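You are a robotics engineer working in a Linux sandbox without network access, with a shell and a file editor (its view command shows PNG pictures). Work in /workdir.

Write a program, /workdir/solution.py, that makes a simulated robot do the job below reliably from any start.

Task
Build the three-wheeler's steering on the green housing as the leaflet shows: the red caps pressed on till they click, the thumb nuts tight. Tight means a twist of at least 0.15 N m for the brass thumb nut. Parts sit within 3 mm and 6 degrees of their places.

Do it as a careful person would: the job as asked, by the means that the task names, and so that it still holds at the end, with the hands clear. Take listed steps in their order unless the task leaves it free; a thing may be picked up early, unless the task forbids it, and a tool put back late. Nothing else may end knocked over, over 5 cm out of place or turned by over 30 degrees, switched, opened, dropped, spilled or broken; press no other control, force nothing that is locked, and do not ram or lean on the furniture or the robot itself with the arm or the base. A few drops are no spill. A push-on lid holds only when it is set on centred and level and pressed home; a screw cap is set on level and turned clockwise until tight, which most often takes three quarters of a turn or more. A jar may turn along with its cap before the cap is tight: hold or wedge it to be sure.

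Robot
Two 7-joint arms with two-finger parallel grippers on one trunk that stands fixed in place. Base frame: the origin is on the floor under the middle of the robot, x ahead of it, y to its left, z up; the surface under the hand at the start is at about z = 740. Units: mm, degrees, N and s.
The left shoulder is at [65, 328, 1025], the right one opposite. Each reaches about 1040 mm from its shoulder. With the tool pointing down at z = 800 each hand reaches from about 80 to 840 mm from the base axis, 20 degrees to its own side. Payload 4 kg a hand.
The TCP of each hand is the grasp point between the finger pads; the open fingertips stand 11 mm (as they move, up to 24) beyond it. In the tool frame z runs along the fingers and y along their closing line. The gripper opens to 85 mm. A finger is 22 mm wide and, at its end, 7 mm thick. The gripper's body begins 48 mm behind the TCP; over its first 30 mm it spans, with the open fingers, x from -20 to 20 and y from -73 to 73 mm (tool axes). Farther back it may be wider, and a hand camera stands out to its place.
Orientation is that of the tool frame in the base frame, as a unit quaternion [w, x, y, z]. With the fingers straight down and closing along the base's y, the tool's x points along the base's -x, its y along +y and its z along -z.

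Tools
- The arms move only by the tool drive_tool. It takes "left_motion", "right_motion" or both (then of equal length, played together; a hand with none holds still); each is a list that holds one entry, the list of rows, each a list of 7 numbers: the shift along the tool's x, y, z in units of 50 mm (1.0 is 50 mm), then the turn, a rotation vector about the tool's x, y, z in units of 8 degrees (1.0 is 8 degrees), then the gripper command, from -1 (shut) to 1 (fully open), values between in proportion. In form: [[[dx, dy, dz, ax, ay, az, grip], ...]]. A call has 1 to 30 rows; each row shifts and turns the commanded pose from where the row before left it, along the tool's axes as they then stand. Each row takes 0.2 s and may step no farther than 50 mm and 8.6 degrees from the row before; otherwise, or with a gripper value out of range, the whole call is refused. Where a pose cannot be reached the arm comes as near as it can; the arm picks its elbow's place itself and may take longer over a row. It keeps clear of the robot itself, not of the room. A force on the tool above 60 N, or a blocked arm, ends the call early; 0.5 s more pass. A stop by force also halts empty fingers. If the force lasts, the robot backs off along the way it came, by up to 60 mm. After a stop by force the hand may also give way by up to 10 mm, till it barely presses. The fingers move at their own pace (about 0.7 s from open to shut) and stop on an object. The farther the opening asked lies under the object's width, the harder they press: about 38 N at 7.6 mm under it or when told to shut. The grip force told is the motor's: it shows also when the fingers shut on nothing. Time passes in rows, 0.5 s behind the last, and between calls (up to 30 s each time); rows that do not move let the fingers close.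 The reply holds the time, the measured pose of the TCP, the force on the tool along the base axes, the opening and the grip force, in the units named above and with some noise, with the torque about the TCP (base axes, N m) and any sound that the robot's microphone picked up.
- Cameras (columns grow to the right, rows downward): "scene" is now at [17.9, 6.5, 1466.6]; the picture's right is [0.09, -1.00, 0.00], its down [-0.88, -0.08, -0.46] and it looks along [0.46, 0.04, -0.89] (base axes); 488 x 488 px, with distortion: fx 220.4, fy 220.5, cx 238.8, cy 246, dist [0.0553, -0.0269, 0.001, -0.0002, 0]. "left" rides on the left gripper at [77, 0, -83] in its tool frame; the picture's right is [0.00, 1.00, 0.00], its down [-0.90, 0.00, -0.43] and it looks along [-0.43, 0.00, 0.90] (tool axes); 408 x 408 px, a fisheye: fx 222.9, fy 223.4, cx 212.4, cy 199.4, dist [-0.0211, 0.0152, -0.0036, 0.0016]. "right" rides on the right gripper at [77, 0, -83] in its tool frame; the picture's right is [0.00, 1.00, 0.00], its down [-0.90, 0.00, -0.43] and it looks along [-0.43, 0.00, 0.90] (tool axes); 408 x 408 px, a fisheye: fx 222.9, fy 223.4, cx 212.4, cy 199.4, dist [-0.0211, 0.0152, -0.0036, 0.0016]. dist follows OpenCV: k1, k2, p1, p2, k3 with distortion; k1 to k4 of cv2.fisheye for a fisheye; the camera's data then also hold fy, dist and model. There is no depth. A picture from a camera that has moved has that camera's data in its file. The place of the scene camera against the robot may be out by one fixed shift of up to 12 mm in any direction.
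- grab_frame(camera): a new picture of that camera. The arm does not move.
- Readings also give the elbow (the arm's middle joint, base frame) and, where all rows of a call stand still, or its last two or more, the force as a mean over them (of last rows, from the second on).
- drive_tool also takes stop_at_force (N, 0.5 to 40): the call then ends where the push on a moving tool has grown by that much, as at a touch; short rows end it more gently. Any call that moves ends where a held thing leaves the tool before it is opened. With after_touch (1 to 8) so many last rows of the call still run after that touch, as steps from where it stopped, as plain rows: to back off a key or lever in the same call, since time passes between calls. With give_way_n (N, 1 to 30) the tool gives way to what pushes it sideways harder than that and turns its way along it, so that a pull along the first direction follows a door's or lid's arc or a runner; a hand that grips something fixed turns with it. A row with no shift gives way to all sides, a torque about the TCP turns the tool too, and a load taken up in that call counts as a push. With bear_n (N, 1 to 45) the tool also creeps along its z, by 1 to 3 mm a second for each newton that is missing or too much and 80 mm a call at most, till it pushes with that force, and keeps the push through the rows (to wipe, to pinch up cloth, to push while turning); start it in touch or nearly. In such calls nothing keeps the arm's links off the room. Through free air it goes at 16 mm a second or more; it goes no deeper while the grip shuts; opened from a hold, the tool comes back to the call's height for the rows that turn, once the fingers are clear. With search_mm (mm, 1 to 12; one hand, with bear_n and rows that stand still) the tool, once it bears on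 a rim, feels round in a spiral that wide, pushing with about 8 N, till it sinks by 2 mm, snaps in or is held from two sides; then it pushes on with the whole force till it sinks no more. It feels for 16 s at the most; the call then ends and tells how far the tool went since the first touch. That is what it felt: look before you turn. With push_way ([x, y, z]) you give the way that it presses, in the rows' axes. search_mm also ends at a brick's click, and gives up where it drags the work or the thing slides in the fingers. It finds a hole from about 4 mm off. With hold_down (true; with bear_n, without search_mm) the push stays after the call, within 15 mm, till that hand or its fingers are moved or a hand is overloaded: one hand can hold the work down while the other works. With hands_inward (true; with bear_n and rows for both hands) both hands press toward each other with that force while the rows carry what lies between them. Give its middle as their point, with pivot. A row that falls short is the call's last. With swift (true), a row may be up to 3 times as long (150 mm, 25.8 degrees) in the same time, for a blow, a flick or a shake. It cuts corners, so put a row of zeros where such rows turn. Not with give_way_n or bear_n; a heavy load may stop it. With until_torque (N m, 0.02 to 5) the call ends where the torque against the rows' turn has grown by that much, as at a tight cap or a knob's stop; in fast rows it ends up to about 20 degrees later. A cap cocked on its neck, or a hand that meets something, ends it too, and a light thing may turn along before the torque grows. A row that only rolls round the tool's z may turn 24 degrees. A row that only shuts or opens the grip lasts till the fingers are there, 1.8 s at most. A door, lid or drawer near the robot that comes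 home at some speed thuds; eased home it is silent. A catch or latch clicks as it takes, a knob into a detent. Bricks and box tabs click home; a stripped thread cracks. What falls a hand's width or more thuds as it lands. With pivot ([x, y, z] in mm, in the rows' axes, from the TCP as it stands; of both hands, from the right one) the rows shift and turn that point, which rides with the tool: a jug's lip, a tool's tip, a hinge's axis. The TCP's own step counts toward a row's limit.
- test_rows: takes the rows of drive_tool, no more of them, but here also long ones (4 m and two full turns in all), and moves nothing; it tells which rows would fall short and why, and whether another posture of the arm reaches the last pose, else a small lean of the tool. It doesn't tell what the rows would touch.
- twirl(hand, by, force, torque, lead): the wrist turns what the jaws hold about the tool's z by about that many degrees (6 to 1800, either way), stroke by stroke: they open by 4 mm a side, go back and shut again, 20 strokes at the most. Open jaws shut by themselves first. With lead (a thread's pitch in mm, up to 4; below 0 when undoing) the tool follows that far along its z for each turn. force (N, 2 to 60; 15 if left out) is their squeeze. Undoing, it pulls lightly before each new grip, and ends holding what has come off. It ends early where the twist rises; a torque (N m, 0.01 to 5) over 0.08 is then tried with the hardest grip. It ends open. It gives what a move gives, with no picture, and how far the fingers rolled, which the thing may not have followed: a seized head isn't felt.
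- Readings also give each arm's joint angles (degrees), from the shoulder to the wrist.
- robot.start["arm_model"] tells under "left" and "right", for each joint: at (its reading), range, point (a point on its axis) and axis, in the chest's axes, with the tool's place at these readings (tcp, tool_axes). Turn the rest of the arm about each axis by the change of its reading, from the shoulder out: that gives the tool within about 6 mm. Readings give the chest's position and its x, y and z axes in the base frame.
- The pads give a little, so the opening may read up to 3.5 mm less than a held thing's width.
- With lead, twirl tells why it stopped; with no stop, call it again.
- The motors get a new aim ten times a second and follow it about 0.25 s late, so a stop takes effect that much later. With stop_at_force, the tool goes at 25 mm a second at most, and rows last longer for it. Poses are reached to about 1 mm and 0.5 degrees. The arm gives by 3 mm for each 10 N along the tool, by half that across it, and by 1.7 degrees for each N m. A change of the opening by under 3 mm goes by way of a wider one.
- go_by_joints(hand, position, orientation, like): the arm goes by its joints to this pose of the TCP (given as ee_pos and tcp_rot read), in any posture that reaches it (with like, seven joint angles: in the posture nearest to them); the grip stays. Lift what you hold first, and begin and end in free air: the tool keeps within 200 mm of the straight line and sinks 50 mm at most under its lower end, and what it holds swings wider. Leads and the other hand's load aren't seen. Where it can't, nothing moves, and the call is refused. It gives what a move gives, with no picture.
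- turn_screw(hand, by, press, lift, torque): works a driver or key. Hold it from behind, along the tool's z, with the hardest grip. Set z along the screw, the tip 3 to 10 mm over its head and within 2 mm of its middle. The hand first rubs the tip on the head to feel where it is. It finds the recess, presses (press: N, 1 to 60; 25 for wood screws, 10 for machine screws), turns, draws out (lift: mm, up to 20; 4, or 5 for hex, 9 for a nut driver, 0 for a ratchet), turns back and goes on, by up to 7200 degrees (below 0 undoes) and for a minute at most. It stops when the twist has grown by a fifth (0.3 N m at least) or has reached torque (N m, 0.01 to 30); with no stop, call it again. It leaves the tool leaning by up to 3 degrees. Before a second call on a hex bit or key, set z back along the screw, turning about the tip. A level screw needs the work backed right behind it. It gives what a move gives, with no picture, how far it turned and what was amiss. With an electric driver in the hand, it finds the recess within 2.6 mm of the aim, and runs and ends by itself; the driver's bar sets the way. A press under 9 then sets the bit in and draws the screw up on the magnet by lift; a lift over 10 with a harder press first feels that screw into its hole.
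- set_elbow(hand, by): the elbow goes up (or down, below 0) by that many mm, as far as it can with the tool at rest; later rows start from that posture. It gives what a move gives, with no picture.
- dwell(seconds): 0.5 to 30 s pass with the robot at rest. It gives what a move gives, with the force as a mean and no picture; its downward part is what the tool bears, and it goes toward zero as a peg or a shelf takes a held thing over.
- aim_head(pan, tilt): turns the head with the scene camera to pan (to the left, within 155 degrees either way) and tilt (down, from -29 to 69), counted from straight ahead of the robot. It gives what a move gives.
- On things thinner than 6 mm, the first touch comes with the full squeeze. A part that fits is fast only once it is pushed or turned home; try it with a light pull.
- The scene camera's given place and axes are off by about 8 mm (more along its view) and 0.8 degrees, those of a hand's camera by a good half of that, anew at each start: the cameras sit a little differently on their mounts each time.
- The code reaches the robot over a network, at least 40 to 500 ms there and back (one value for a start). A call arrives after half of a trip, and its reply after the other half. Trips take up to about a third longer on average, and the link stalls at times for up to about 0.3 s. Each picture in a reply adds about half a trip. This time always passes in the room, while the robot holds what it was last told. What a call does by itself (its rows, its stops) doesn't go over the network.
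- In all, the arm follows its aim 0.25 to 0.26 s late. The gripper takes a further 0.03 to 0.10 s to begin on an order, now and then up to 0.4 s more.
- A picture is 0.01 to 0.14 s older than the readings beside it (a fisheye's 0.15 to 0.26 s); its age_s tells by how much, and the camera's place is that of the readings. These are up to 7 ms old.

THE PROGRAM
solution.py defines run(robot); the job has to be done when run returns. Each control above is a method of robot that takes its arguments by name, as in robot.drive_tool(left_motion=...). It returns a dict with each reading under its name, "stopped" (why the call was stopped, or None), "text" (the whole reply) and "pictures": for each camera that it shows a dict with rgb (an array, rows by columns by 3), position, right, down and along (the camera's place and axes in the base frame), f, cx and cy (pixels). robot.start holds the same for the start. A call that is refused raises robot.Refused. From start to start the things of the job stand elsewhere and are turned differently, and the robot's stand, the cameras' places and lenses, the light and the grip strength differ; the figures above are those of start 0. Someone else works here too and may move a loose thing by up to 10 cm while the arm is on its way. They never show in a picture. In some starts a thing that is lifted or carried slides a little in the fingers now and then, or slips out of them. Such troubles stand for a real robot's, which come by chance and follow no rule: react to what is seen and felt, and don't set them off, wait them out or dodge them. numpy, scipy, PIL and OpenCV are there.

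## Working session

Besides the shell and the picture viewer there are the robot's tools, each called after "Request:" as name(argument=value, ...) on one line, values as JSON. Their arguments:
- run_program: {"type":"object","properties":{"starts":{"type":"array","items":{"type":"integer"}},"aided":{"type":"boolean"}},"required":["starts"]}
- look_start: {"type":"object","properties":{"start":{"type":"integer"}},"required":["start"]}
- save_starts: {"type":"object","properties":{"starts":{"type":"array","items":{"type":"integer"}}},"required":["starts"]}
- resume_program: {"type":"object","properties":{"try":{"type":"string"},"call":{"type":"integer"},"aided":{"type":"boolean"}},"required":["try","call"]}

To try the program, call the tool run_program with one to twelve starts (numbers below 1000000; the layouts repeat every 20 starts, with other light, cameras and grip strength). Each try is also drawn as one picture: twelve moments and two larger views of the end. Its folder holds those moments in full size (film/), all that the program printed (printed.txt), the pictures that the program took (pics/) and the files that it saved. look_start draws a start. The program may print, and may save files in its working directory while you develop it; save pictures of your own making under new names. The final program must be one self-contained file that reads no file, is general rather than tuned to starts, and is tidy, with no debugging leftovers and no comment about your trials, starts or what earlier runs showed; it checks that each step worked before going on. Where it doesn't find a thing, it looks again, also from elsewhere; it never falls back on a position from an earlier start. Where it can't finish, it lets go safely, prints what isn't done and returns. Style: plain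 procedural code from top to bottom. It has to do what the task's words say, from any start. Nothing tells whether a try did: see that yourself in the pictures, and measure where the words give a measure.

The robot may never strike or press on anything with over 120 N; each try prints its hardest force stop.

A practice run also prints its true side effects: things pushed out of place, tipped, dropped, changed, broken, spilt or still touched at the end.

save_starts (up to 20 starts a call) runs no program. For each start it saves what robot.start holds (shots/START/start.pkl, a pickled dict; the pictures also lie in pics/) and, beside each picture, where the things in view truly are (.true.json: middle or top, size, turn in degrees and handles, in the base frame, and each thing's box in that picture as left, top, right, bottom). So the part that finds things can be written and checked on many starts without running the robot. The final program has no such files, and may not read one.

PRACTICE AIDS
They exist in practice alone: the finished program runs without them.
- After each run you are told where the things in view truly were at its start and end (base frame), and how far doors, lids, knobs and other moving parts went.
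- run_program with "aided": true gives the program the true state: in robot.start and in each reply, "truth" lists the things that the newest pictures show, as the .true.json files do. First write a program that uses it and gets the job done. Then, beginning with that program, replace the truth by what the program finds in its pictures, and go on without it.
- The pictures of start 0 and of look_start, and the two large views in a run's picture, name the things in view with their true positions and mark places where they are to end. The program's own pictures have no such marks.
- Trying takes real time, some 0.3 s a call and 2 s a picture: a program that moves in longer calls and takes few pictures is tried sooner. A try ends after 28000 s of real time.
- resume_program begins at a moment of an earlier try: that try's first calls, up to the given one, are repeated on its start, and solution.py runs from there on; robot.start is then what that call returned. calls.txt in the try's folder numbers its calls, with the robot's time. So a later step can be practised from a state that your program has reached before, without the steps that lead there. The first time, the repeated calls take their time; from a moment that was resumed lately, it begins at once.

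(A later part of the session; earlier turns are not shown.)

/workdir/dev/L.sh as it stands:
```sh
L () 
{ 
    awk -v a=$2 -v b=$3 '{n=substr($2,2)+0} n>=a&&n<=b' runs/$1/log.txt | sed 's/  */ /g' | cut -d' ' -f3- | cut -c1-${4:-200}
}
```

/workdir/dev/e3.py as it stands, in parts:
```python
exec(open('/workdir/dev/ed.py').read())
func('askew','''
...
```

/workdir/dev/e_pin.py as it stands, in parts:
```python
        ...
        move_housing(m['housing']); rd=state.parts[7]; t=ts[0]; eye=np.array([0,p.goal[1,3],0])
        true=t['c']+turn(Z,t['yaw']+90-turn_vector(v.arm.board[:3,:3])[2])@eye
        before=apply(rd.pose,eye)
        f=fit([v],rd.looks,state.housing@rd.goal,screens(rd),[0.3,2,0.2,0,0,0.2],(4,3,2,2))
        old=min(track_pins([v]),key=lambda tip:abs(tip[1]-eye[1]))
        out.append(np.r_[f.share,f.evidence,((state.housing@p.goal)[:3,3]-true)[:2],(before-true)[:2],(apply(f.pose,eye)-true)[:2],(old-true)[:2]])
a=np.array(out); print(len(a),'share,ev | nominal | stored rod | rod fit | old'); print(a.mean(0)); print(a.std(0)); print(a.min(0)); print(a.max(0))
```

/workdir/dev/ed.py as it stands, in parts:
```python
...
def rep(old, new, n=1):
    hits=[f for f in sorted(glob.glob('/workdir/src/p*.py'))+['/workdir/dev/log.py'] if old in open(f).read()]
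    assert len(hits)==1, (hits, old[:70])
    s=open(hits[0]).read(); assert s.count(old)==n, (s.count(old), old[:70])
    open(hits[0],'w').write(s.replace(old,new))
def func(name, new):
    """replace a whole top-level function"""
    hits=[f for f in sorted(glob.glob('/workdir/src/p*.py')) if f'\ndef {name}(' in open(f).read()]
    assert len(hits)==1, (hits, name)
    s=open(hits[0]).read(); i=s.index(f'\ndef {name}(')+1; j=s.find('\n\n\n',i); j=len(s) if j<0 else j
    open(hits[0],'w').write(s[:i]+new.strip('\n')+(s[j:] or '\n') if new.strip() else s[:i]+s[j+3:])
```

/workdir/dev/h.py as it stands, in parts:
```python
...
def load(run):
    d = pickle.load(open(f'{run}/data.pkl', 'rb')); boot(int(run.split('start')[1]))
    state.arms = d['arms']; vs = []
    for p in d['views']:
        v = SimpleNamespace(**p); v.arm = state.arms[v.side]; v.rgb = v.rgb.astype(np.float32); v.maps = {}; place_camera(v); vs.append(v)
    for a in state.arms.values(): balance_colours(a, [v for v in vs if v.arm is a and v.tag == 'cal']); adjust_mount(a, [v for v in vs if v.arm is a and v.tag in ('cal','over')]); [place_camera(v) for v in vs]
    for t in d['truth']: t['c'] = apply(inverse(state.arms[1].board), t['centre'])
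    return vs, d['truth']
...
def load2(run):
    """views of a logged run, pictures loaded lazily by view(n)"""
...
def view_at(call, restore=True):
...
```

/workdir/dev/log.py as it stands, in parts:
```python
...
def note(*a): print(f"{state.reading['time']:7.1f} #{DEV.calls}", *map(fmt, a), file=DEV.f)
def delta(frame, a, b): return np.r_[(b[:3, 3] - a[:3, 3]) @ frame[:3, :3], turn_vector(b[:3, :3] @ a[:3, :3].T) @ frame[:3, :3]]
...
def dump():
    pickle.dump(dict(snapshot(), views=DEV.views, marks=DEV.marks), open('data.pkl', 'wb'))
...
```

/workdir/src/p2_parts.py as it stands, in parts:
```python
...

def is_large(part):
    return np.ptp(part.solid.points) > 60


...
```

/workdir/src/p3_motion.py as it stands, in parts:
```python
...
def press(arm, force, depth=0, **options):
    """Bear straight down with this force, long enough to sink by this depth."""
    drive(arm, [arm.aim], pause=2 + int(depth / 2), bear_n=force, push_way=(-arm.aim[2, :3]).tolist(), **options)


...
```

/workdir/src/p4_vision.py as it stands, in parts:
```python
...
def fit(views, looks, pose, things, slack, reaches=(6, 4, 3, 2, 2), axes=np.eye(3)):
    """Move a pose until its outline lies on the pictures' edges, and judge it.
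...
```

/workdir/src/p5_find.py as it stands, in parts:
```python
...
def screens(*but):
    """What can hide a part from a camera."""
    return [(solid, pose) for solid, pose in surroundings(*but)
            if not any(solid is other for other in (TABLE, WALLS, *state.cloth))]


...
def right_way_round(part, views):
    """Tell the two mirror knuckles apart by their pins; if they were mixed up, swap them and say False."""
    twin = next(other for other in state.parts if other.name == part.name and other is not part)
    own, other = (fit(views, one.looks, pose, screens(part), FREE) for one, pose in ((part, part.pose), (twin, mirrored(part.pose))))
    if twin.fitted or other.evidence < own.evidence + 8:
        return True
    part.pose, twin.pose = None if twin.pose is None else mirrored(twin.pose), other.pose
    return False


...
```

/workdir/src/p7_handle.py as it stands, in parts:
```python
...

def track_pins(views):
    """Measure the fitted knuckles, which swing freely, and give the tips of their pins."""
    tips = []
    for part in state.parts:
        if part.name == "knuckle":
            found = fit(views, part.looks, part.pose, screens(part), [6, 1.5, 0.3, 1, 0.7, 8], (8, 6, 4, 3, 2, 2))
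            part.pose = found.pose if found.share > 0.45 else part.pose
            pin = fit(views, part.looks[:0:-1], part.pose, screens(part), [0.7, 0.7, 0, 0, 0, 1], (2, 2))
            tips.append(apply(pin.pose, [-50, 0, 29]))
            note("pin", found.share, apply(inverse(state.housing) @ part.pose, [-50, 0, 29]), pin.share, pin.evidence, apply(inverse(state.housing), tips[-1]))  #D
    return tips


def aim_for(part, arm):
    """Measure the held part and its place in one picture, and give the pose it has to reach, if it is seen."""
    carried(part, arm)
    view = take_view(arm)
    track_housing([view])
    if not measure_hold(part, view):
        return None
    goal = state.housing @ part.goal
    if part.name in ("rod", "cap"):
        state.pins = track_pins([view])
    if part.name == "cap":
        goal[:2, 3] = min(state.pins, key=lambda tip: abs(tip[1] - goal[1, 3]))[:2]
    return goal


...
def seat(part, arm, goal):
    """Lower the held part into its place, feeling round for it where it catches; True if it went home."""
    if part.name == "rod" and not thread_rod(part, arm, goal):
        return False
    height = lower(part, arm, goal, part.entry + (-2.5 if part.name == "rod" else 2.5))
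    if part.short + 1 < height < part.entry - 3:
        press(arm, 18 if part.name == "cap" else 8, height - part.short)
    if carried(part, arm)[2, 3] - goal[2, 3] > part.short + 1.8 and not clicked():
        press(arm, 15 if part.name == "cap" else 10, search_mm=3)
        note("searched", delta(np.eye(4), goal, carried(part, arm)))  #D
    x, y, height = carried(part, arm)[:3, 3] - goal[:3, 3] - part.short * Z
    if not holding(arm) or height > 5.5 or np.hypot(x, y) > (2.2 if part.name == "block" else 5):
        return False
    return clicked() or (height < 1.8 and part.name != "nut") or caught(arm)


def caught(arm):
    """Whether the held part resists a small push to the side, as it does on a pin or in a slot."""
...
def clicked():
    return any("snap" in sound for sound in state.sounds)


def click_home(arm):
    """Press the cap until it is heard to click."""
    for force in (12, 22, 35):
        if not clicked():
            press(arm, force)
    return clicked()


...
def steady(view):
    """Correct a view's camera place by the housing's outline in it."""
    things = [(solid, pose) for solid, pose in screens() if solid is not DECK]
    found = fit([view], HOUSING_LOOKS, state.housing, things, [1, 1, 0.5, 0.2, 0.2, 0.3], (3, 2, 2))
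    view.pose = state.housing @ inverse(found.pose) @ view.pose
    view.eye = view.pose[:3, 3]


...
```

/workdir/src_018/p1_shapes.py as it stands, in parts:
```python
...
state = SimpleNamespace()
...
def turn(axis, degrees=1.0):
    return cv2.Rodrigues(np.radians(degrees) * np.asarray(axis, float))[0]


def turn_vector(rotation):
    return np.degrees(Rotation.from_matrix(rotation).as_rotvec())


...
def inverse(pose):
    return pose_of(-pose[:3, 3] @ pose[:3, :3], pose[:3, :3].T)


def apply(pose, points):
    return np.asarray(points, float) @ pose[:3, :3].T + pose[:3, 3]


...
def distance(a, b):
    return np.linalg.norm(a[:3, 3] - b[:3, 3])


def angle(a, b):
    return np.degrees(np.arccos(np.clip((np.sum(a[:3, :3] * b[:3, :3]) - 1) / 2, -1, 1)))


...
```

```bash
cd /workdir && export OMP_NUM_THREADS=1 OPENBLAS_NUM_THREADS=1 && python3 - <<'E'
s=open('dev/e_pin.py').read()
s=s.replace("true=t['c']+turn(Z,t['yaw']+90-turn_vector(v.arm.board[:3,:3])[2])@eye","true=min((t['c']+turn(Z,t['yaw']+90-turn_vector(v.arm.board[:3,:3])[2])@eye*k for k in (1,-1)),key=lambda q:abs(q[1]-eye[1]))")
s+="\nnp.save('/tmp/pin.npy',a); print(t)\n"
open('dev/e_pin.py','w').write(s)
E
timeout 550 python3 dev/e_pin.py '015*,019*,022*'; python3 -c "
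import numpy as np; np.set_printoptions(suppress=True,precision=1,linewidth=150); a=np.load('/tmp/pin.npy'); print(a[np.abs(a[:,6:]).max(1)>1.6])"
```

```text
66 share,ev | nominal | stored rod | rod fit | old
[ 0.78 81.56 -0.04 -0.07  0.11  0.3   0.05 -0.02  0.52 -0.5 ]
[ 0.1  29.12  0.62  0.97  0.52  0.6   0.51  0.55  0.91  1.91]
[ 0.56 14.46 -1.53 -2.08 -1.1  -1.51 -1.22 -1.29 -1.76 -6.36]
[  0.92 121.39   1.54   1.94   1.09   1.79   1.2    1.04   2.48   3.47]
{'name': 'silver track rod', 'centre': [536.0, 37.0, 813.0], 'size': [155.0, 19.0, 35.0], 'yaw': -90.0, 'tilt': 1, 'foot_top_z': [795.0, 830.0], 'c': array([-50.45,   1.1 ,  21.53])}
[[  0.8  76.8  -0.6  -2.1  -0.3  -0.6  -0.4  -0.7  -0.1  -6.1]
 [  0.6  38.    0.1  -1.7   0.4  -0.4   0.3  -0.8   0.3  -2.8]
 [  0.7  61.4   0.1   0.5  -0.3  -0.    0.2   0.4  -0.4  -5.7]
 [  0.7  30.4  -1.1  -0.3  -0.3  -0.1  -0.9  -0.3  -1.8  -0.8]
 [  0.9 110.9   0.2   0.4   0.3  -0.    0.3  -0.2   1.7  -0. ]
 [  0.8 103.9   0.6   0.1   0.1   0.2   0.2   0.3   1.8   0.1]
 [  0.8  87.3  -0.3  -0.7  -0.8  -0.7  -0.7  -0.9  -1.3  -6.4]
 [  0.7  61.8   0.2   0.9  -0.4  -0.1  -0.    0.6   2.1  -4.9]
 [  0.7  76.6   0.4  -1.8   0.5  -0.3   0.5  -1.3   2.1  -5.7]
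 [  0.9 112.6   1.    0.6   0.7   0.7   0.7   0.2   2.2   0.7]
 [  0.8  87.2   1.5   1.    0.7   1.1   1.2   0.3   1.8  -4.3]
 [  0.9 105.5   0.1  -0.2   0.8   0.3   0.7   0.2   2.2   3.5]
 [  0.9 101.1   1.3  -0.2   0.9   0.5   1.2   0.1   2.5   0.4]
 [  0.7  81.5   0.1  -1.3  -0.   -0.7  -0.1  -0.9   1.6  -5.6]]
```

```bash
cd /workdir && cat dev/mc.py; python3 - <<'E'
import pickle,collections,numpy as np
names=['reflector','block','block','bush','bush','knuckle','knuckle','rod','cap','cap','plate','nut','nut']
for f in ('dev/mc_drop.pkl','dev/mc_start.pkl'):
    d=pickle.load(open(f,'rb')); c=collections.Counter(); n=collections.Counter()
    for run,k,pose,res,t in d:
        n[names[k]]+=1; c[names[k]]+=res is None
    print(f,{k:(c[k],n[k]) for k in n}, max(x[-1] for x in d))
    for run,k,pose,res,t in d:
        if res is None: print('  ',run[-12:],names[k],np.round(pose[:3,3]),np.round(pose[2,:3],1))
E
```

```text
exec(open('/workdir/dev/h.py').read())
rng=np.random.default_rng(int(sys.argv[2])); mode=sys.argv[1]; N=int(sys.argv[3]); res=[]
runs=sorted(glob.glob('/workdir/runs/019*'))
def setup(r,k):
    d=pickle.load(open(f'{r}/cp0.pkl','rb')); state.arms,state.cloth=d['arms'],d['cloth']; state.housing=np.eye(4)
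    for n,(p,(pose,_)) in enumerate(zip(state.parts,d['parts'])): p.pose=p.goal if n<k else pose
    return state.parts[k]
boot(0)
if N:
  for it in range(N):
    r=runs[rng.integers(len(runs))]; k=rng.integers(13) if mode=='drop' else rng.choice([0,1,2,5,6,5,6,7]); p=setup(r,k)
    if p.pose is None: continue
    a=middle_of(p)[:2]
    for _ in range(50):
        if mode=='drop': xy=a+(p.goal[:2,3]-a)*min(1,rng.uniform(0,1.3))+rng.normal(0,30,2)
        elif mode=='moved': xy=a+(turn(Z,rng.uniform(0,360))@X)[:2]*rng.uniform(30,100)
        else: xy=np.array([rng.uniform(-220,260),rng.uniform(-470,500)])
        up=p.rests[rng.integers(len(p.rests))] if p.name not in('bush','plate') and (mode=='drop' or rng.random()<.4) else p.rests[0]
        if p.name=='rod' and up[2]==1: up=unit([0,.195,1])
        if p.name=='rod' and up[2]==-1: up=unit([0,.23,-1])
        q=centred(p,turn(Z,rng.uniform(0,360))@up_turn(up),np.array([*xy,0])); q=shifted(q,(ground(xy)-lowest(p,q))*Z)
        if clearance(p.solid,shifted(q,.3*Z),surroundings(p))>0: break
    else: continue
    p.pose=q; t=time.time(); m=plan(p)
    res.append((r,k,q,m and (m.cost,m.grasp.kind,m.rest is None),time.time()-t))
    pickle.dump(res,open(f'/workdir/dev/mc_{mode}.pkl','wb'))
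dev/mc_drop.pkl {'knuckle': (0, 95), 'bush': (0, 97), 'nut': (19, 91), 'rod': (13, 34), 'cap': (15, 88), 'block': (0, 95), 'reflector': (0, 46), 'plate': (5, 52)} 57.42836666107178
   /019_start45 rod [ 36. 154. -30.] [ 1.   0.  -0.3]
   /019_start51 cap [-42. -90. -34.] [ 0.  0. -1.]
   /019_start50 nut [-5.  7.  6.] [ 0.  0. -1.]
   /019_start42 nut [-15.  25.  12.] [1. 0. 0.]
   /019_start44 plate [ 66. -63. -36.] [0. 0. 1.]
   /019_start45 nut [-19.  41.   6.] [ 0.  0. -1.]
   /019_start51 nut [-28. -83. -28.] [1. 0. 0.]
   /019_start53 nut [ -8. -14.  12.] [1. 0. 0.]
   /019_start40 rod [ 59. 128. -17.] [ 0.   0.2 -1. ]
   /019_start42 cap [-48. 114. -34.] [ 0.  0. -1.]
   /019_start59 rod [ 73. 130. -30.] [ 1.   0.  -0.3]
   /019_start40 rod [ 94. 139. -17.] [ 0.   0.2 -1. ]
   /019_start45 nut [22. 79.  6.] [ 0.  0. -1.]
   /019_start53 nut [ -9.  91. -34.] [0. 0. 1.]
   /019_start49 cap [-33. -89. -33.] [1. 0. 0.]
   /019_start44 cap [-13. -51.   6.] [0. 0. 1.]
   /019_start56 rod [ 28. 142. -17.] [ 0.   0.2 -1. ]
   /019_start51 nut [  5. -14.  12.] [1. 0. 0.]
   /019_start53 cap [-71. -37.   6.] [ 0.  0. -1.]
   /019_start45 rod [ 55. 218. -17.] [ 0.   0.2 -1. ]
   /019_start49 cap [-38. 106. -34.] [ 0.  0. -1.]
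   /019_start52 plate [104. -28. -36.] [0. 0. 1.]
   /019_start59 rod [ -4.  91. -25.] [0.  0.2 1. ]
   /019_start50 plate [ 74. -49. -36.] [0. 0. 1.]
   /019_start53 rod [-67. 123. -30.] [ 1.   0.  -0.3]
   /019_start45 nut [13. 14.  6.] [ 0.  0. -1.]
   /019_start42 rod [-9.  2. 22.] [ 0.   0.2 -1. ]
   /019_start59 cap [-64. -89. -34.] [0. 0. 1.]
   /019_start51 cap [-75. -72. -34.] [0. 0. 1.]
   /019_start59 nut [-32. -91. -28.] [1. 0. 0.]
   /019_start45 cap [ 19. -59.   7.] [1. 0. 0.]
   /019_start41 nut [-30. -88. -34.] [ 0.  0. -1.]
   /019_start40 nut [-43. -90. -34.] [ 0.  0. -1.]
   /019_start59 rod [ 81. 114. -30.] [ 1.   0.  -0.3]
   /019_start53 nut [-57. 101. -34.] [ 0.  0. -1.]
   /019_start41 nut [ 7. -1. 12.] [1. 0. 0.]
   /019_start59 nut [-13. -20.  12.] [1. 0. 0.]
   /019_start45 rod [ 21. 190. -17.] [ 0.   0.2 -1. ]
   /019_start50 rod [ 54. 132. -17.] [ 0.   0.2 -1. ]
   /019_start59 rod [28. 12. 22.] [ 0.   0.2 -1. ]
   /019_start42 cap [-33.  42.   6.] [0. 0. 1.]
   /019_start42 plate [ 80. -49. -36.] [0. 0. 1.]
   /019_start49 cap [ -5.  85. -34.] [ 0.  0. -1.]
   /019_start45 cap [ -7.  95. -33.] [1. 0. 0.]
   /019_start59 cap [-42. -85. -34.] [ 0.  0. -1.]
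   /019_start42 nut [-16.  21.  12.] [1. 0. 0.]
   /019_start49 plate [ 31. -93. -36.] [0. 0. 1.]
   /019_start59 nut [-22.  83.   6.] [ 0.  0. -1.]
   /019_start56 cap [-45. 121. -33.] [1. 0. 0.]
   /019_start41 nut [-45. 104. -34.] [0. 0. 1.]
   /019_start45 cap [-48. 112. -34.] [0. 0. 1.]
   /019_start56 nut [ -5.  88. -28.] [1. 0. 0.]
dev/mc_start.pkl {'block': (1, 94), 'knuckle': (0, 188), 'reflector': (0, 59), 'rod': (2, 52)} 8.516242265701294
   /019_start50 rod [-158.   56.  -29.] [ 0.   0.2 -1. ]
   /019_start40 block [219. 455. -44.] [0. 0. 1.]
   /019_start52 rod [-35. 224. -17.] [ 0.   0.2 -1. ]
```

```bash
cd /workdir && export OMP_NUM_THREADS=1 OPENBLAS_NUM_THREADS=1 && cp -r src src_022 && cat > dev/e_re.py <<'E'
exec(open('/workdir/dev/h.py').read())
out=[]
for pat in sys.argv[1].split(','):
  for r in sorted(glob.glob('/workdir/runs/'+pat)):
    load2(os.path.basename(r))
    groups={}
    for m in D['marks']:
        pv=D['views'][m['n']]
        if pv['opening']>60: groups.setdefault(m['part'],[]).append(m)
    for k,ms in groups.items():
        last=ms[-1]; ms=[m for m in ms if m['poses'][k] is last['poses'][k]]
        vs=[view_at(D['views'][m['n']]['call']) for m in ms]
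        state.housing=last['housing']
        for n,(q,pose) in enumerate(zip(state.parts,last['poses'])): q.pose=pose; q.fitted=n<=k
        if k>=7:
            for q in state.parts[5:7]: q.pose=state.housing@q.goal
        for v in vs: steady(v)
        for n,q in enumerate(state.parts[:k]):
            f=fit(vs,q.looks,q.pose,screens(q),[2,2,1.5,3,3,6])
            goal=state.housing@q.goal
            out.append((r[-11:],k,n,f.share,f.evidence,distance(f.pose,goal),np.degrees(np.arccos(min(f.pose[2,2],1))),angle(f.pose,goal)))
pickle.dump(out,open('/tmp/re_%s.pkl'%sys.argv[1][:3],'wb'))
E
(timeout 570 python3 dev/e_re.py '019*' & timeout 570 python3 dev/e_re.py '022*'; wait); cat > dev/e_re2.py <<'E'
import pickle,numpy as np,glob
np.set_printoptions(suppress=True,precision=2,linewidth=170)
o=sum((pickle.load(open(f,'rb')) for f in glob.glob('/tmp/re_*.pkl')),[])
names=['reflector','block','block','bush','bush','knuckle','knuckle','rod','cap','cap','plate','nut','nut']
for nm in dict.fromkeys(names):
    a=np.array([x[3:] for x in o if names[x[2]]==nm]); print(nm,len(a),'min',a.min(0)[:2],'p5',np.percentile(a,5,axis=0)[:2],'med',np.median(a,0),'max',a.max(0)[2:])
for x in o:
    if x[4]<-3 or x[5]>3 or x[6]>6: print(x[:3],np.array(x[3:]))
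E
python3 dev/e_re2.py | head -70
```

```text
reflector 282 min [ 0.53 17.85] p5 [ 0.7  40.86] med [ 0.88 66.17  0.87  1.17  1.26] max [3.32 9.3  9.3 ]
block 492 min [ 0.  -9.6] p5 [0.44 1.05] med [0.71 7.51 1.04 1.35 1.79] max [ 3.84  5.82 10.63]
bush 396 min [ 0. -8.] p5 [ 0.   -5.21] med [0.3  0.58 1.85 1.41 1.59] max [3.57 4.53 4.55]
knuckle 300 min [ 0.39 -1.41] p5 [ 0.51 23.34] med [  0.65 110.47   1.22   1.44   1.78] max [5.63 8.45 8.48]
rod 114 min [ 0.57 76.77] p5 [ 0.59 85.37] med [  0.65 109.1    1.21   1.19   1.2 ] max [8.18 4.58 7.06]
cap 159 min [  0.  -37.6] p5 [ 0.81 28.7 ] med [ 0.89 41.61  0.94  1.89  2.3 ] max [2.39 3.77 4.12]
plate 45 min [  0.79 240.3 ] p5 [  0.79 250.1 ] med [  0.83 280.3    0.87   0.73   0.76] max [ 3.11 12.85 12.85]
nut 22 min [ 0.77 50.07] p5 [ 0.78 55.83] med [ 0.85 62.13  0.97  1.42  2.3 ] max [1.55 3.89 3.99]
('019_start40', 4, 0) [ 0.74 58.61  1.2   6.19  6.24]
('019_start40', 6, 5) [ 0.55 43.93  2.58  6.15  6.19]
('019_start40', 7, 4) [ 0.12 -5.85  2.32  1.43  1.51]
('019_start40', 8, 4) [ 0.05 -6.62  2.32  1.41  1.53]
('019_start40', 8, 6) [ 0.53 23.35  4.39  2.64  2.75]
('019_start40', 10, 0) [ 0.66 32.5   3.32  9.3   9.3 ]
('019_start40', 10, 7) [ 0.59 92.67  3.34  4.42  4.44]
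('019_start40', 12, 0) [ 0.7  41.36  1.82  7.65  7.65]
('019_start41', 7, 4) [ 0.26 -3.43  2.43  2.46  2.78]
('019_start41', 8, 0) [ 0.62 30.47  2.13  6.41  6.42]
('019_start41', 8, 4) [ 0.22 -4.85  2.5   2.46  2.86]
('019_start41', 8, 6) [ 0.56 28.18  3.61  2.64  2.79]
('019_start41', 9, 5) [ 0.68 54.99  3.11  1.91  2.04]
('019_start41', 11, 2) [0.62 5.62 3.04 1.94 2.75]
('019_start42', 7, 1) [ 0.81 10.18  3.32  2.36  1.27]
('019_start42', 7, 4) [ 0.12 -5.24  1.95  4.3   2.58]
('019_start44', 8, 6) [ 0.55 32.21  5.33  8.45  8.48]
('019_start44', 9, 5) [ 0.49 20.37  1.7   7.29  7.3 ]
('019_start45', 7, 1) [0.69 8.08 3.24 4.16 4.21]
('019_start45', 7, 4) [ 0.   -7.2   1.4   0.9   1.24]
('019_start45', 8, 4) [ 0.1  -5.64  1.53  0.81  1.33]
('019_start45', 8, 6) [ 0.51 22.45  4.43  1.16  1.25]
('019_start45', 9, 5) [ 0.69 61.74  3.95  1.44  1.91]
('019_start49', 7, 4) [ 0.05 -6.24  1.96  0.82  0.83]
('019_start49', 8, 4) [ 0.15 -4.81  1.58  0.83  0.84]
('019_start49', 8, 6) [ 0.65 50.61  4.5   1.51  1.95]
('019_start50', 7, 1) [0.56 7.47 3.77 3.21 3.41]
('019_start50', 8, 4) [ 0.1  -6.4   1.61  0.95  1.84]
('019_start50', 8, 6) [0.44 7.4  4.19 1.31 1.33]
('019_start50', 9, 2) [0.42 0.82 3.06 1.38 2.23]
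('019_start50', 9, 5) [ 0.64 49.7   3.79  2.39  3.07]
('019_start50', 11, 10) [  0.79 246.65   3.11  12.85  12.85]
('019_start51', 8, 4) [ 0.22 -3.63  2.05  2.    2.04]
('019_start51', 8, 6) [0.45 8.55 3.13 3.19 3.64]
('019_start51', 9, 5) [ 0.63 35.6   4.02  1.    1.  ]
('019_start52', 7, 4) [ 0.05 -6.25  1.61  0.42  0.42]
('019_start52', 8, 3) [0.79 6.55 3.57 4.08 4.11]
('019_start52', 8, 4) [ 0.   -5.6   1.79  0.36  0.36]
('019_start52', 8, 6) [ 0.51 19.44  5.63  2.87  2.88]
('019_start53', 8, 4) [ 0.22 -3.23  1.23  1.31  1.33]
('019_start53', 8, 6) [ 0.55 24.96  4.77  2.05  2.2 ]
('019_start53', 9, 5) [ 0.72 65.79  4.48  2.07  2.35]
('019_start56', 6, 5) [ 0.66 52.57  4.15  0.76  1.9 ]
('019_start56', 7, 4) [ 0.21 -4.61  1.92  1.53  1.72]
('019_start56', 8, 0) [ 0.65 37.52  2.39  8.88  8.89]
('019_start56', 8, 6) [ 0.62 31.91  5.03  2.81  3.72]
('019_start56', 9, 5) [ 0.7  56.49  4.64  2.68  2.69]
('019_start59', 8, 6) [ 0.53 23.04  4.18  0.64  1.24]
('019_start59', 9, 5) [ 0.7  51.84  3.87  0.94  1.35]
('022_start43', 7, 4) [ 0.04 -6.77  1.59  1.4   1.4 ]
('022_start43', 8, 4) [ 0.12 -6.15  1.55  1.33  1.36]
('022_start43', 9, 1) [ 0.12 -6.34  0.69  0.88  0.88]
('022_start43', 9, 7) [  0.82 199.86   7.83   4.58   7.06]
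('022_start43', 9, 8) [  0.03 -23.73   0.75   1.02   1.06]
('022_start43', 10, 1) [ 0.   -9.6   0.74  0.88  0.89]
('022_start43', 10, 2) [ 0.13 -7.16  1.08  1.47  1.73]
('022_start43', 10, 7) [ 0.61 99.51  7.27  3.66  5.99]
('022_start43', 10, 8) [  0.   -31.6    1.27   1.03   1.04]
('022_start43', 11, 7) [  0.64 106.79   7.2    3.75   6.03]
('022_start43', 11, 8) [  0.   -37.6    1.27   1.03   1.04]
('022_start43', 12, 1) [ 0.05 -6.61  0.56  0.9   0.91]
('022_start43', 12, 2) [ 0.14 -5.98  0.79  1.79  2.81]
```

```bash
cd /workdir && export OMP_NUM_THREADS=1 OPENBLAS_NUM_THREADS=1 && cat dev/ed.py && python3 - <<'E'
exec(open('dev/ed.py').read())
rep('''    if part.name in ("rod", "cap"):
        state.pins = track_pins([view])
    if part.name == "cap":
        goal[:2, 3] = min(state.pins, key=lambda tip: abs(tip[1] - goal[1, 3]))[:2]
    return goal''','''    if part.name == "rod":
        state.pins = track_pins([view])
    if part.name == "cap":
        goal[:2, 3] = apply(track_rod([view]), part.goal[1, 3] * Y)[:2]
    return goal''')
func('track_pins','''def track_pins(views):
    """Measure the fitted knuckles, which swing freely, and give the tips of their pins."""
    tips = []
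    for part in named("knuckle"):
        found = fit(views, part.looks, part.pose, screens(part), [6, 1.5, 0.3, 1, 0.7, 8], (8, 6, 4, 3, 2, 2))
        part.pose = found.pose if found.share > 0.45 else part.pose
        pin = fit(views, part.looks[:0:-1], part.pose, screens(part), [0.7, 0.7, 0, 0, 0, 1], (2, 2))
        tips.append(apply(pin.pose, [-50, 0, 29]))
        note("pin", found.share, apply(inverse(state.housing) @ part.pose, [-50, 0, 29]), pin.share, pin.evidence, apply(inverse(state.housing), tips[-1]))  #D
    return tips


def track_rod(views):
    """Measure the fitted rod, which has some play along its length, and give its pose."""
    part = named("rod")[0]
    found = fit(views, part.looks, state.housing @ part.goal, screens(part), [0.3, 2, 0.2, 0, 0, 0.2], (4, 3, 2, 2))
    note("rod at", found.share, found.evidence, delta(np.eye(4), state.housing @ part.goal, found.pose))  #D
    if found.share > 0.45:
        part.pose = found.pose
    return part.pose
''')
rep('''def is_large(part):''','''def named(name):
    return [part for part in state.parts if part.name == name]


def is_large(part):''')
rep('''    twin = next(other for other in state.parts if other.name == part.name and other is not part)''','''    twin = next(other for other in named(part.name) if other is not part)''')
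rep('''    return clicked() or (height < 1.8 and part.name != "nut") or caught(arm)''','''    return heard("snap") or (height < 1.8 and part.name not in ("cap", "nut")) or caught(arm)''')
rep('''part.short + 1.8 and not clicked():''','''part.short + 1.8 and not heard("snap"):''')
func('clicked','''def heard(sound):
    return any(sound in line for line in state.sounds)
''')
func('click_home','''def click_home(arm):
    """Press the cap until it is heard to click, but no harder once anything pops loose."""
    for force in (12, 22, 35):
        if not heard("snap") and not heard("pop"):
            press(arm, force)
    return heard("snap")
''')
E
grep -n "clicked" src/*; source dev/L.sh; grep -n "===== cap" runs/022_start43/log.txt; awk '/===== cap -68/,/checkpoint 10/' runs/022_start43/log.txt | cut -c1-200 | tail -32
```

```text
import glob
def rep(old, new, n=1):
    hits=[f for f in sorted(glob.glob('/workdir/src/p*.py'))+['/workdir/dev/log.py'] if old in open(f).read()]
    assert len(hits)==1, (hits, old[:70])
    s=open(hits[0]).read(); assert s.count(old)==n, (s.count(old), old[:70])
    open(hits[0],'w').write(s.replace(old,new))
def func(name, new):
    """replace a whole top-level function"""
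    hits=[f for f in sorted(glob.glob('/workdir/src/p*.py')) if f'\ndef {name}(' in open(f).read()]
    assert len(hits)==1, (hits, name)
    s=open(hits[0]).read(); i=s.index(f'\ndef {name}(')+1; j=s.find('\n\n\n',i); j=len(s) if j<0 else j
    open(hits[0],'w').write(s[:i]+new.strip('\n')+(s[j:] or '\n') if new.strip() else s[:i]+s[j+3:])
182:  733.0 #409 ===== cap 68.00
204:  803.6 #451 ===== cap -68.00
244:  926.6 #521 ===== cap -68.00
  899.1 #505 pin 1.00 [-49.4  72.6  32. ] 1.00 14.35 [-49.4  72.6  32. ]
  899.1 #505 pin 0.46 [-49.6 -71.2  34.2] 0.38 -2.71 [-49.3 -71.1  34.2]
  906.6 #511 lowered [-1.2  1.   2.   0.1 -0.3  0. ] [-0.4, -0.2, -0.2] True
  912.6 #517 housing 0.90 110.98 [0.9 0.4 0.  0.  0.  0. ]
  912.6 #517 hold 0.00 -3.20 [-0.  0.  0.  0.  0. -0.] slid 0.08 -1.40 [-0.   0.   2.4  0.   0.   0. ]
  912.6 #517   intool cap [-0.9  0.4 17.9] err [-1.6 -0.3  3.1] tilt 1 7
  922.5 #519 set down [-175.9 -102.7  -49. ] -3.07
  926.6 #521 ===== cap -68.00
  936.7 #526 elbow -17.70 788.31
  941.2 #529 hole 1.00 0.82 1.05
  941.2 #529 hole 1.00 1.00 1.01
  941.2 #529 hole 1.00 0.83 1.03
  941.2 #529 examined cap [-175.9 -102.7  -49.4] True
  941.2 #529   ? cap [-175.8 -100.8  -46. ] tilt 0 [0. 0. 1.] truth [-175.7 -100.4  -46.3] err [-0.1 -0.4  0.3] tilt 0 yaw -176.00
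  941.2 #529 MOVE left 15 plain cost 0.28 stand 0 tool [ 0.  0. -1.] rest None
  958.8 #534 elbow -8.50 493.28
  960.5 #536 recheck 0.88 16.96 [-0.7  1.4  0. ]
  971.2 #546 gripped 14.80 15 [ 0.3  2.3 -0.9]
  972.9 #548 hold 0.86 14.38 [ 0.9 -0.1  0.1  0.  -0.4 -0. ] slid 0.96 16.93 [-0.1  0.   1.8  0.  -1.4  0. ]
  972.9 #548   intool cap [ 0.7  0.5 20.7] err [-0.8 -0.5  1.7] tilt 2 0
  976.7 #550 housing 0.80 62.03 [-0.1  0.6  0.   0.   0.  -0.5]
  976.7 #550 hold 0.92 15.63 [-0.  -0.   0.   0.  -0.1 -0. ] slid 0.93 15.77 [-0.1 -0.   0.1  0.  -0.9 -0. ]
  976.7 #550   intool cap [ 0.7 -0.7 20.9] err [-0.9  0.7  1.5] tilt 0 2
  976.7 #550 pin 0.25 [-49.4  72.6  32. ] 0.32 -2.92 [-49.8  71.9  32. ]
  976.7 #550 pin 0.88 [-49.  -71.   32.8] 0.66 36.67 [-49.  -71.   32.8]
  980.5 #555    ! drive_tool ['heard: snap'] stopped in row 11 (left hand): the force on the tool changed by as much as was asked; the  [1.0, -0.2, 1.2] [-0.7, 0.7, -0.1]
  983.6 #555 lowered [-0.  -0.4 -1.9  0.1  0.1 -0. ] [1.0, -0.2, 1.2] True
  996.8 #560 elbow 13.20 511.28
 1006.2 #566 housing 0.89 289.60 [-0.3 -0.5  0.   0.   0.   0.1]
 1006.2 #566 sits 0.86 47.96 [-0.2 -2.2 -0.1  2.3 -1.5  0.8]
 1006.2 #566   ? cap [-50.4 -70.8  28.9] tilt 3 [0. 0. 1.] truth [-50.3 -71.   29.2] err [-0.1  0.2 -0.3] tilt 2 yaw -140.00
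 1006.2 #566 checkpoint 10
```

```bash
cd /workdir && grep -h "snap" runs/019*/log.txt runs/022*/log.txt | cut -c1-150 | awk '{ $1="";$2=""; print}' | sed 's/\[-*[0-9].*//' | sort | uniq -c; for r in runs/022_start4[678] runs/022_start5[45]; do awk '/===== cap/,/checkpoint 10/' $r/log.txt | grep -E "lowered|snap|searched|caught" | cut -c1-170; done
```

```text
     25   ! drive_tool ['heard: snap'] 
      6   ! drive_tool ['heard: snap'] stopped in row 11 (left hand): the force on the tool changed by as much as was asked; the 
     12   ! drive_tool ['heard: snap'] stopped in row 11 (right hand): the force on the tool changed by as much as was asked; the 
      1   ! drive_tool ['heard: snap'] stopped in row 3 (left hand): it sank and bears again, or is held from two sides; the comm 
      2   ! drive_tool ['heard: snap'] stopped in row 3 (right hand): it sank and bears again, or is held from two sides; the com 
  840.8 #387 lowered [-0.2 -1.1  5.8  0.2 -0.  -0. ] [-0.4, 0.5, 0.5] True
  840.8 #388    ! drive_tool ['heard: snap']  [-7.2, -0.3, 16.7] [-0.2, 0.1, 0.0]
  920.4 #427    ! drive_tool ['heard: snap']  [-0.2, -0.6, -0.3] [-1.4, 0.0, 3.0]
  923.5 #427 lowered [-0.1  0.9 -1.   0.1 -0.  -0. ] [-1.4, 0.0, 3.0] False
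  814.6 #411 lowered [-0.6  0.2  5.6 -0.2 -0.   0.3] [-1.3, 0.1, 0.6] True
  814.6 #412    ! drive_tool ['heard: snap']  [-9.3, 1.8, 17.8] [0.0, 0.2, 0.6]
  884.7 #446 lowered [ 0.4  0.5  8.  -0.3 -0.  -0.1] [0.3, 0.0, 1.7] True
  884.7 #447    ! drive_tool ['heard: snap'] stopped in row 3 (right hand): it sank and bears again, or is held from two sides; the com [0.0, 0.2, -0.5] [-0.6, -0.1, 0.7]
  890.9 #447 searched [-2.2  4.  -1.3  0.5 -0.3 -0.1]
  849.4 #444 lowered [-0.6 -0.4  5.9  0.3 -0.2 -0.1] [0.0, 0.0, 0.9] True
  849.4 #445    ! drive_tool ['heard: snap']  [-7.1, -0.2, 18.4] [0.1, 0.1, -0.2]
  916.2 #482    ! drive_tool ['heard: snap']  [-0.3, -0.3, 0.4] [0.3, 0.3, 2.4]
  919.0 #482 lowered [-0.2  1.  -1.2 -0.1 -0.2  0. ] [0.3, 0.3, 2.4] False
  787.0 #402    ! drive_tool ['heard: snap'] stopped in row 11 (left hand): the force on the tool changed by as much as was asked; the  [-1.4, -0.3, 0.8] [0.2, 1.1, 0.2]
  790.0 #402 lowered [-0.6 -1.1 -0.1 -0.2 -0.1  0.1] [-1.4, -0.3, 0.8] True
  859.3 #441    ! drive_tool ['heard: snap']  [0.3, -0.3, -0.3] [0.8, 0.0, 3.1]
  862.2 #441 lowered [-0.1  0.3 -1.   0.2 -0.3 -0. ] [0.8, 0.0, 3.1] False
  850.3 #384 lowered [-0.1 -0.7  6.2 -0.1  0.3  0.2] [-1.9, 0.4, 0.0] True
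  850.3 #385    ! drive_tool ['heard: snap']  [-6.7, 0.5, 15.3] [-0.1, 0.6, 0.6]
  942.5 #429 lowered [-0.3  0.6  8.1  0.1 -0.3 -0.1] [-0.3, 0.3, 1.5] True
  942.5 #430    ! drive_tool ['heard: snap'] stopped in row 3 (right hand): it sank and bears again, or is held from two sides; the com [-0.2, 0.7, 0.1] [-0.6, -0.5, 1.7]
  949.0 #430 searched [-0.3  4.6 -0.9  0.3 -0.6 -0.2]
```

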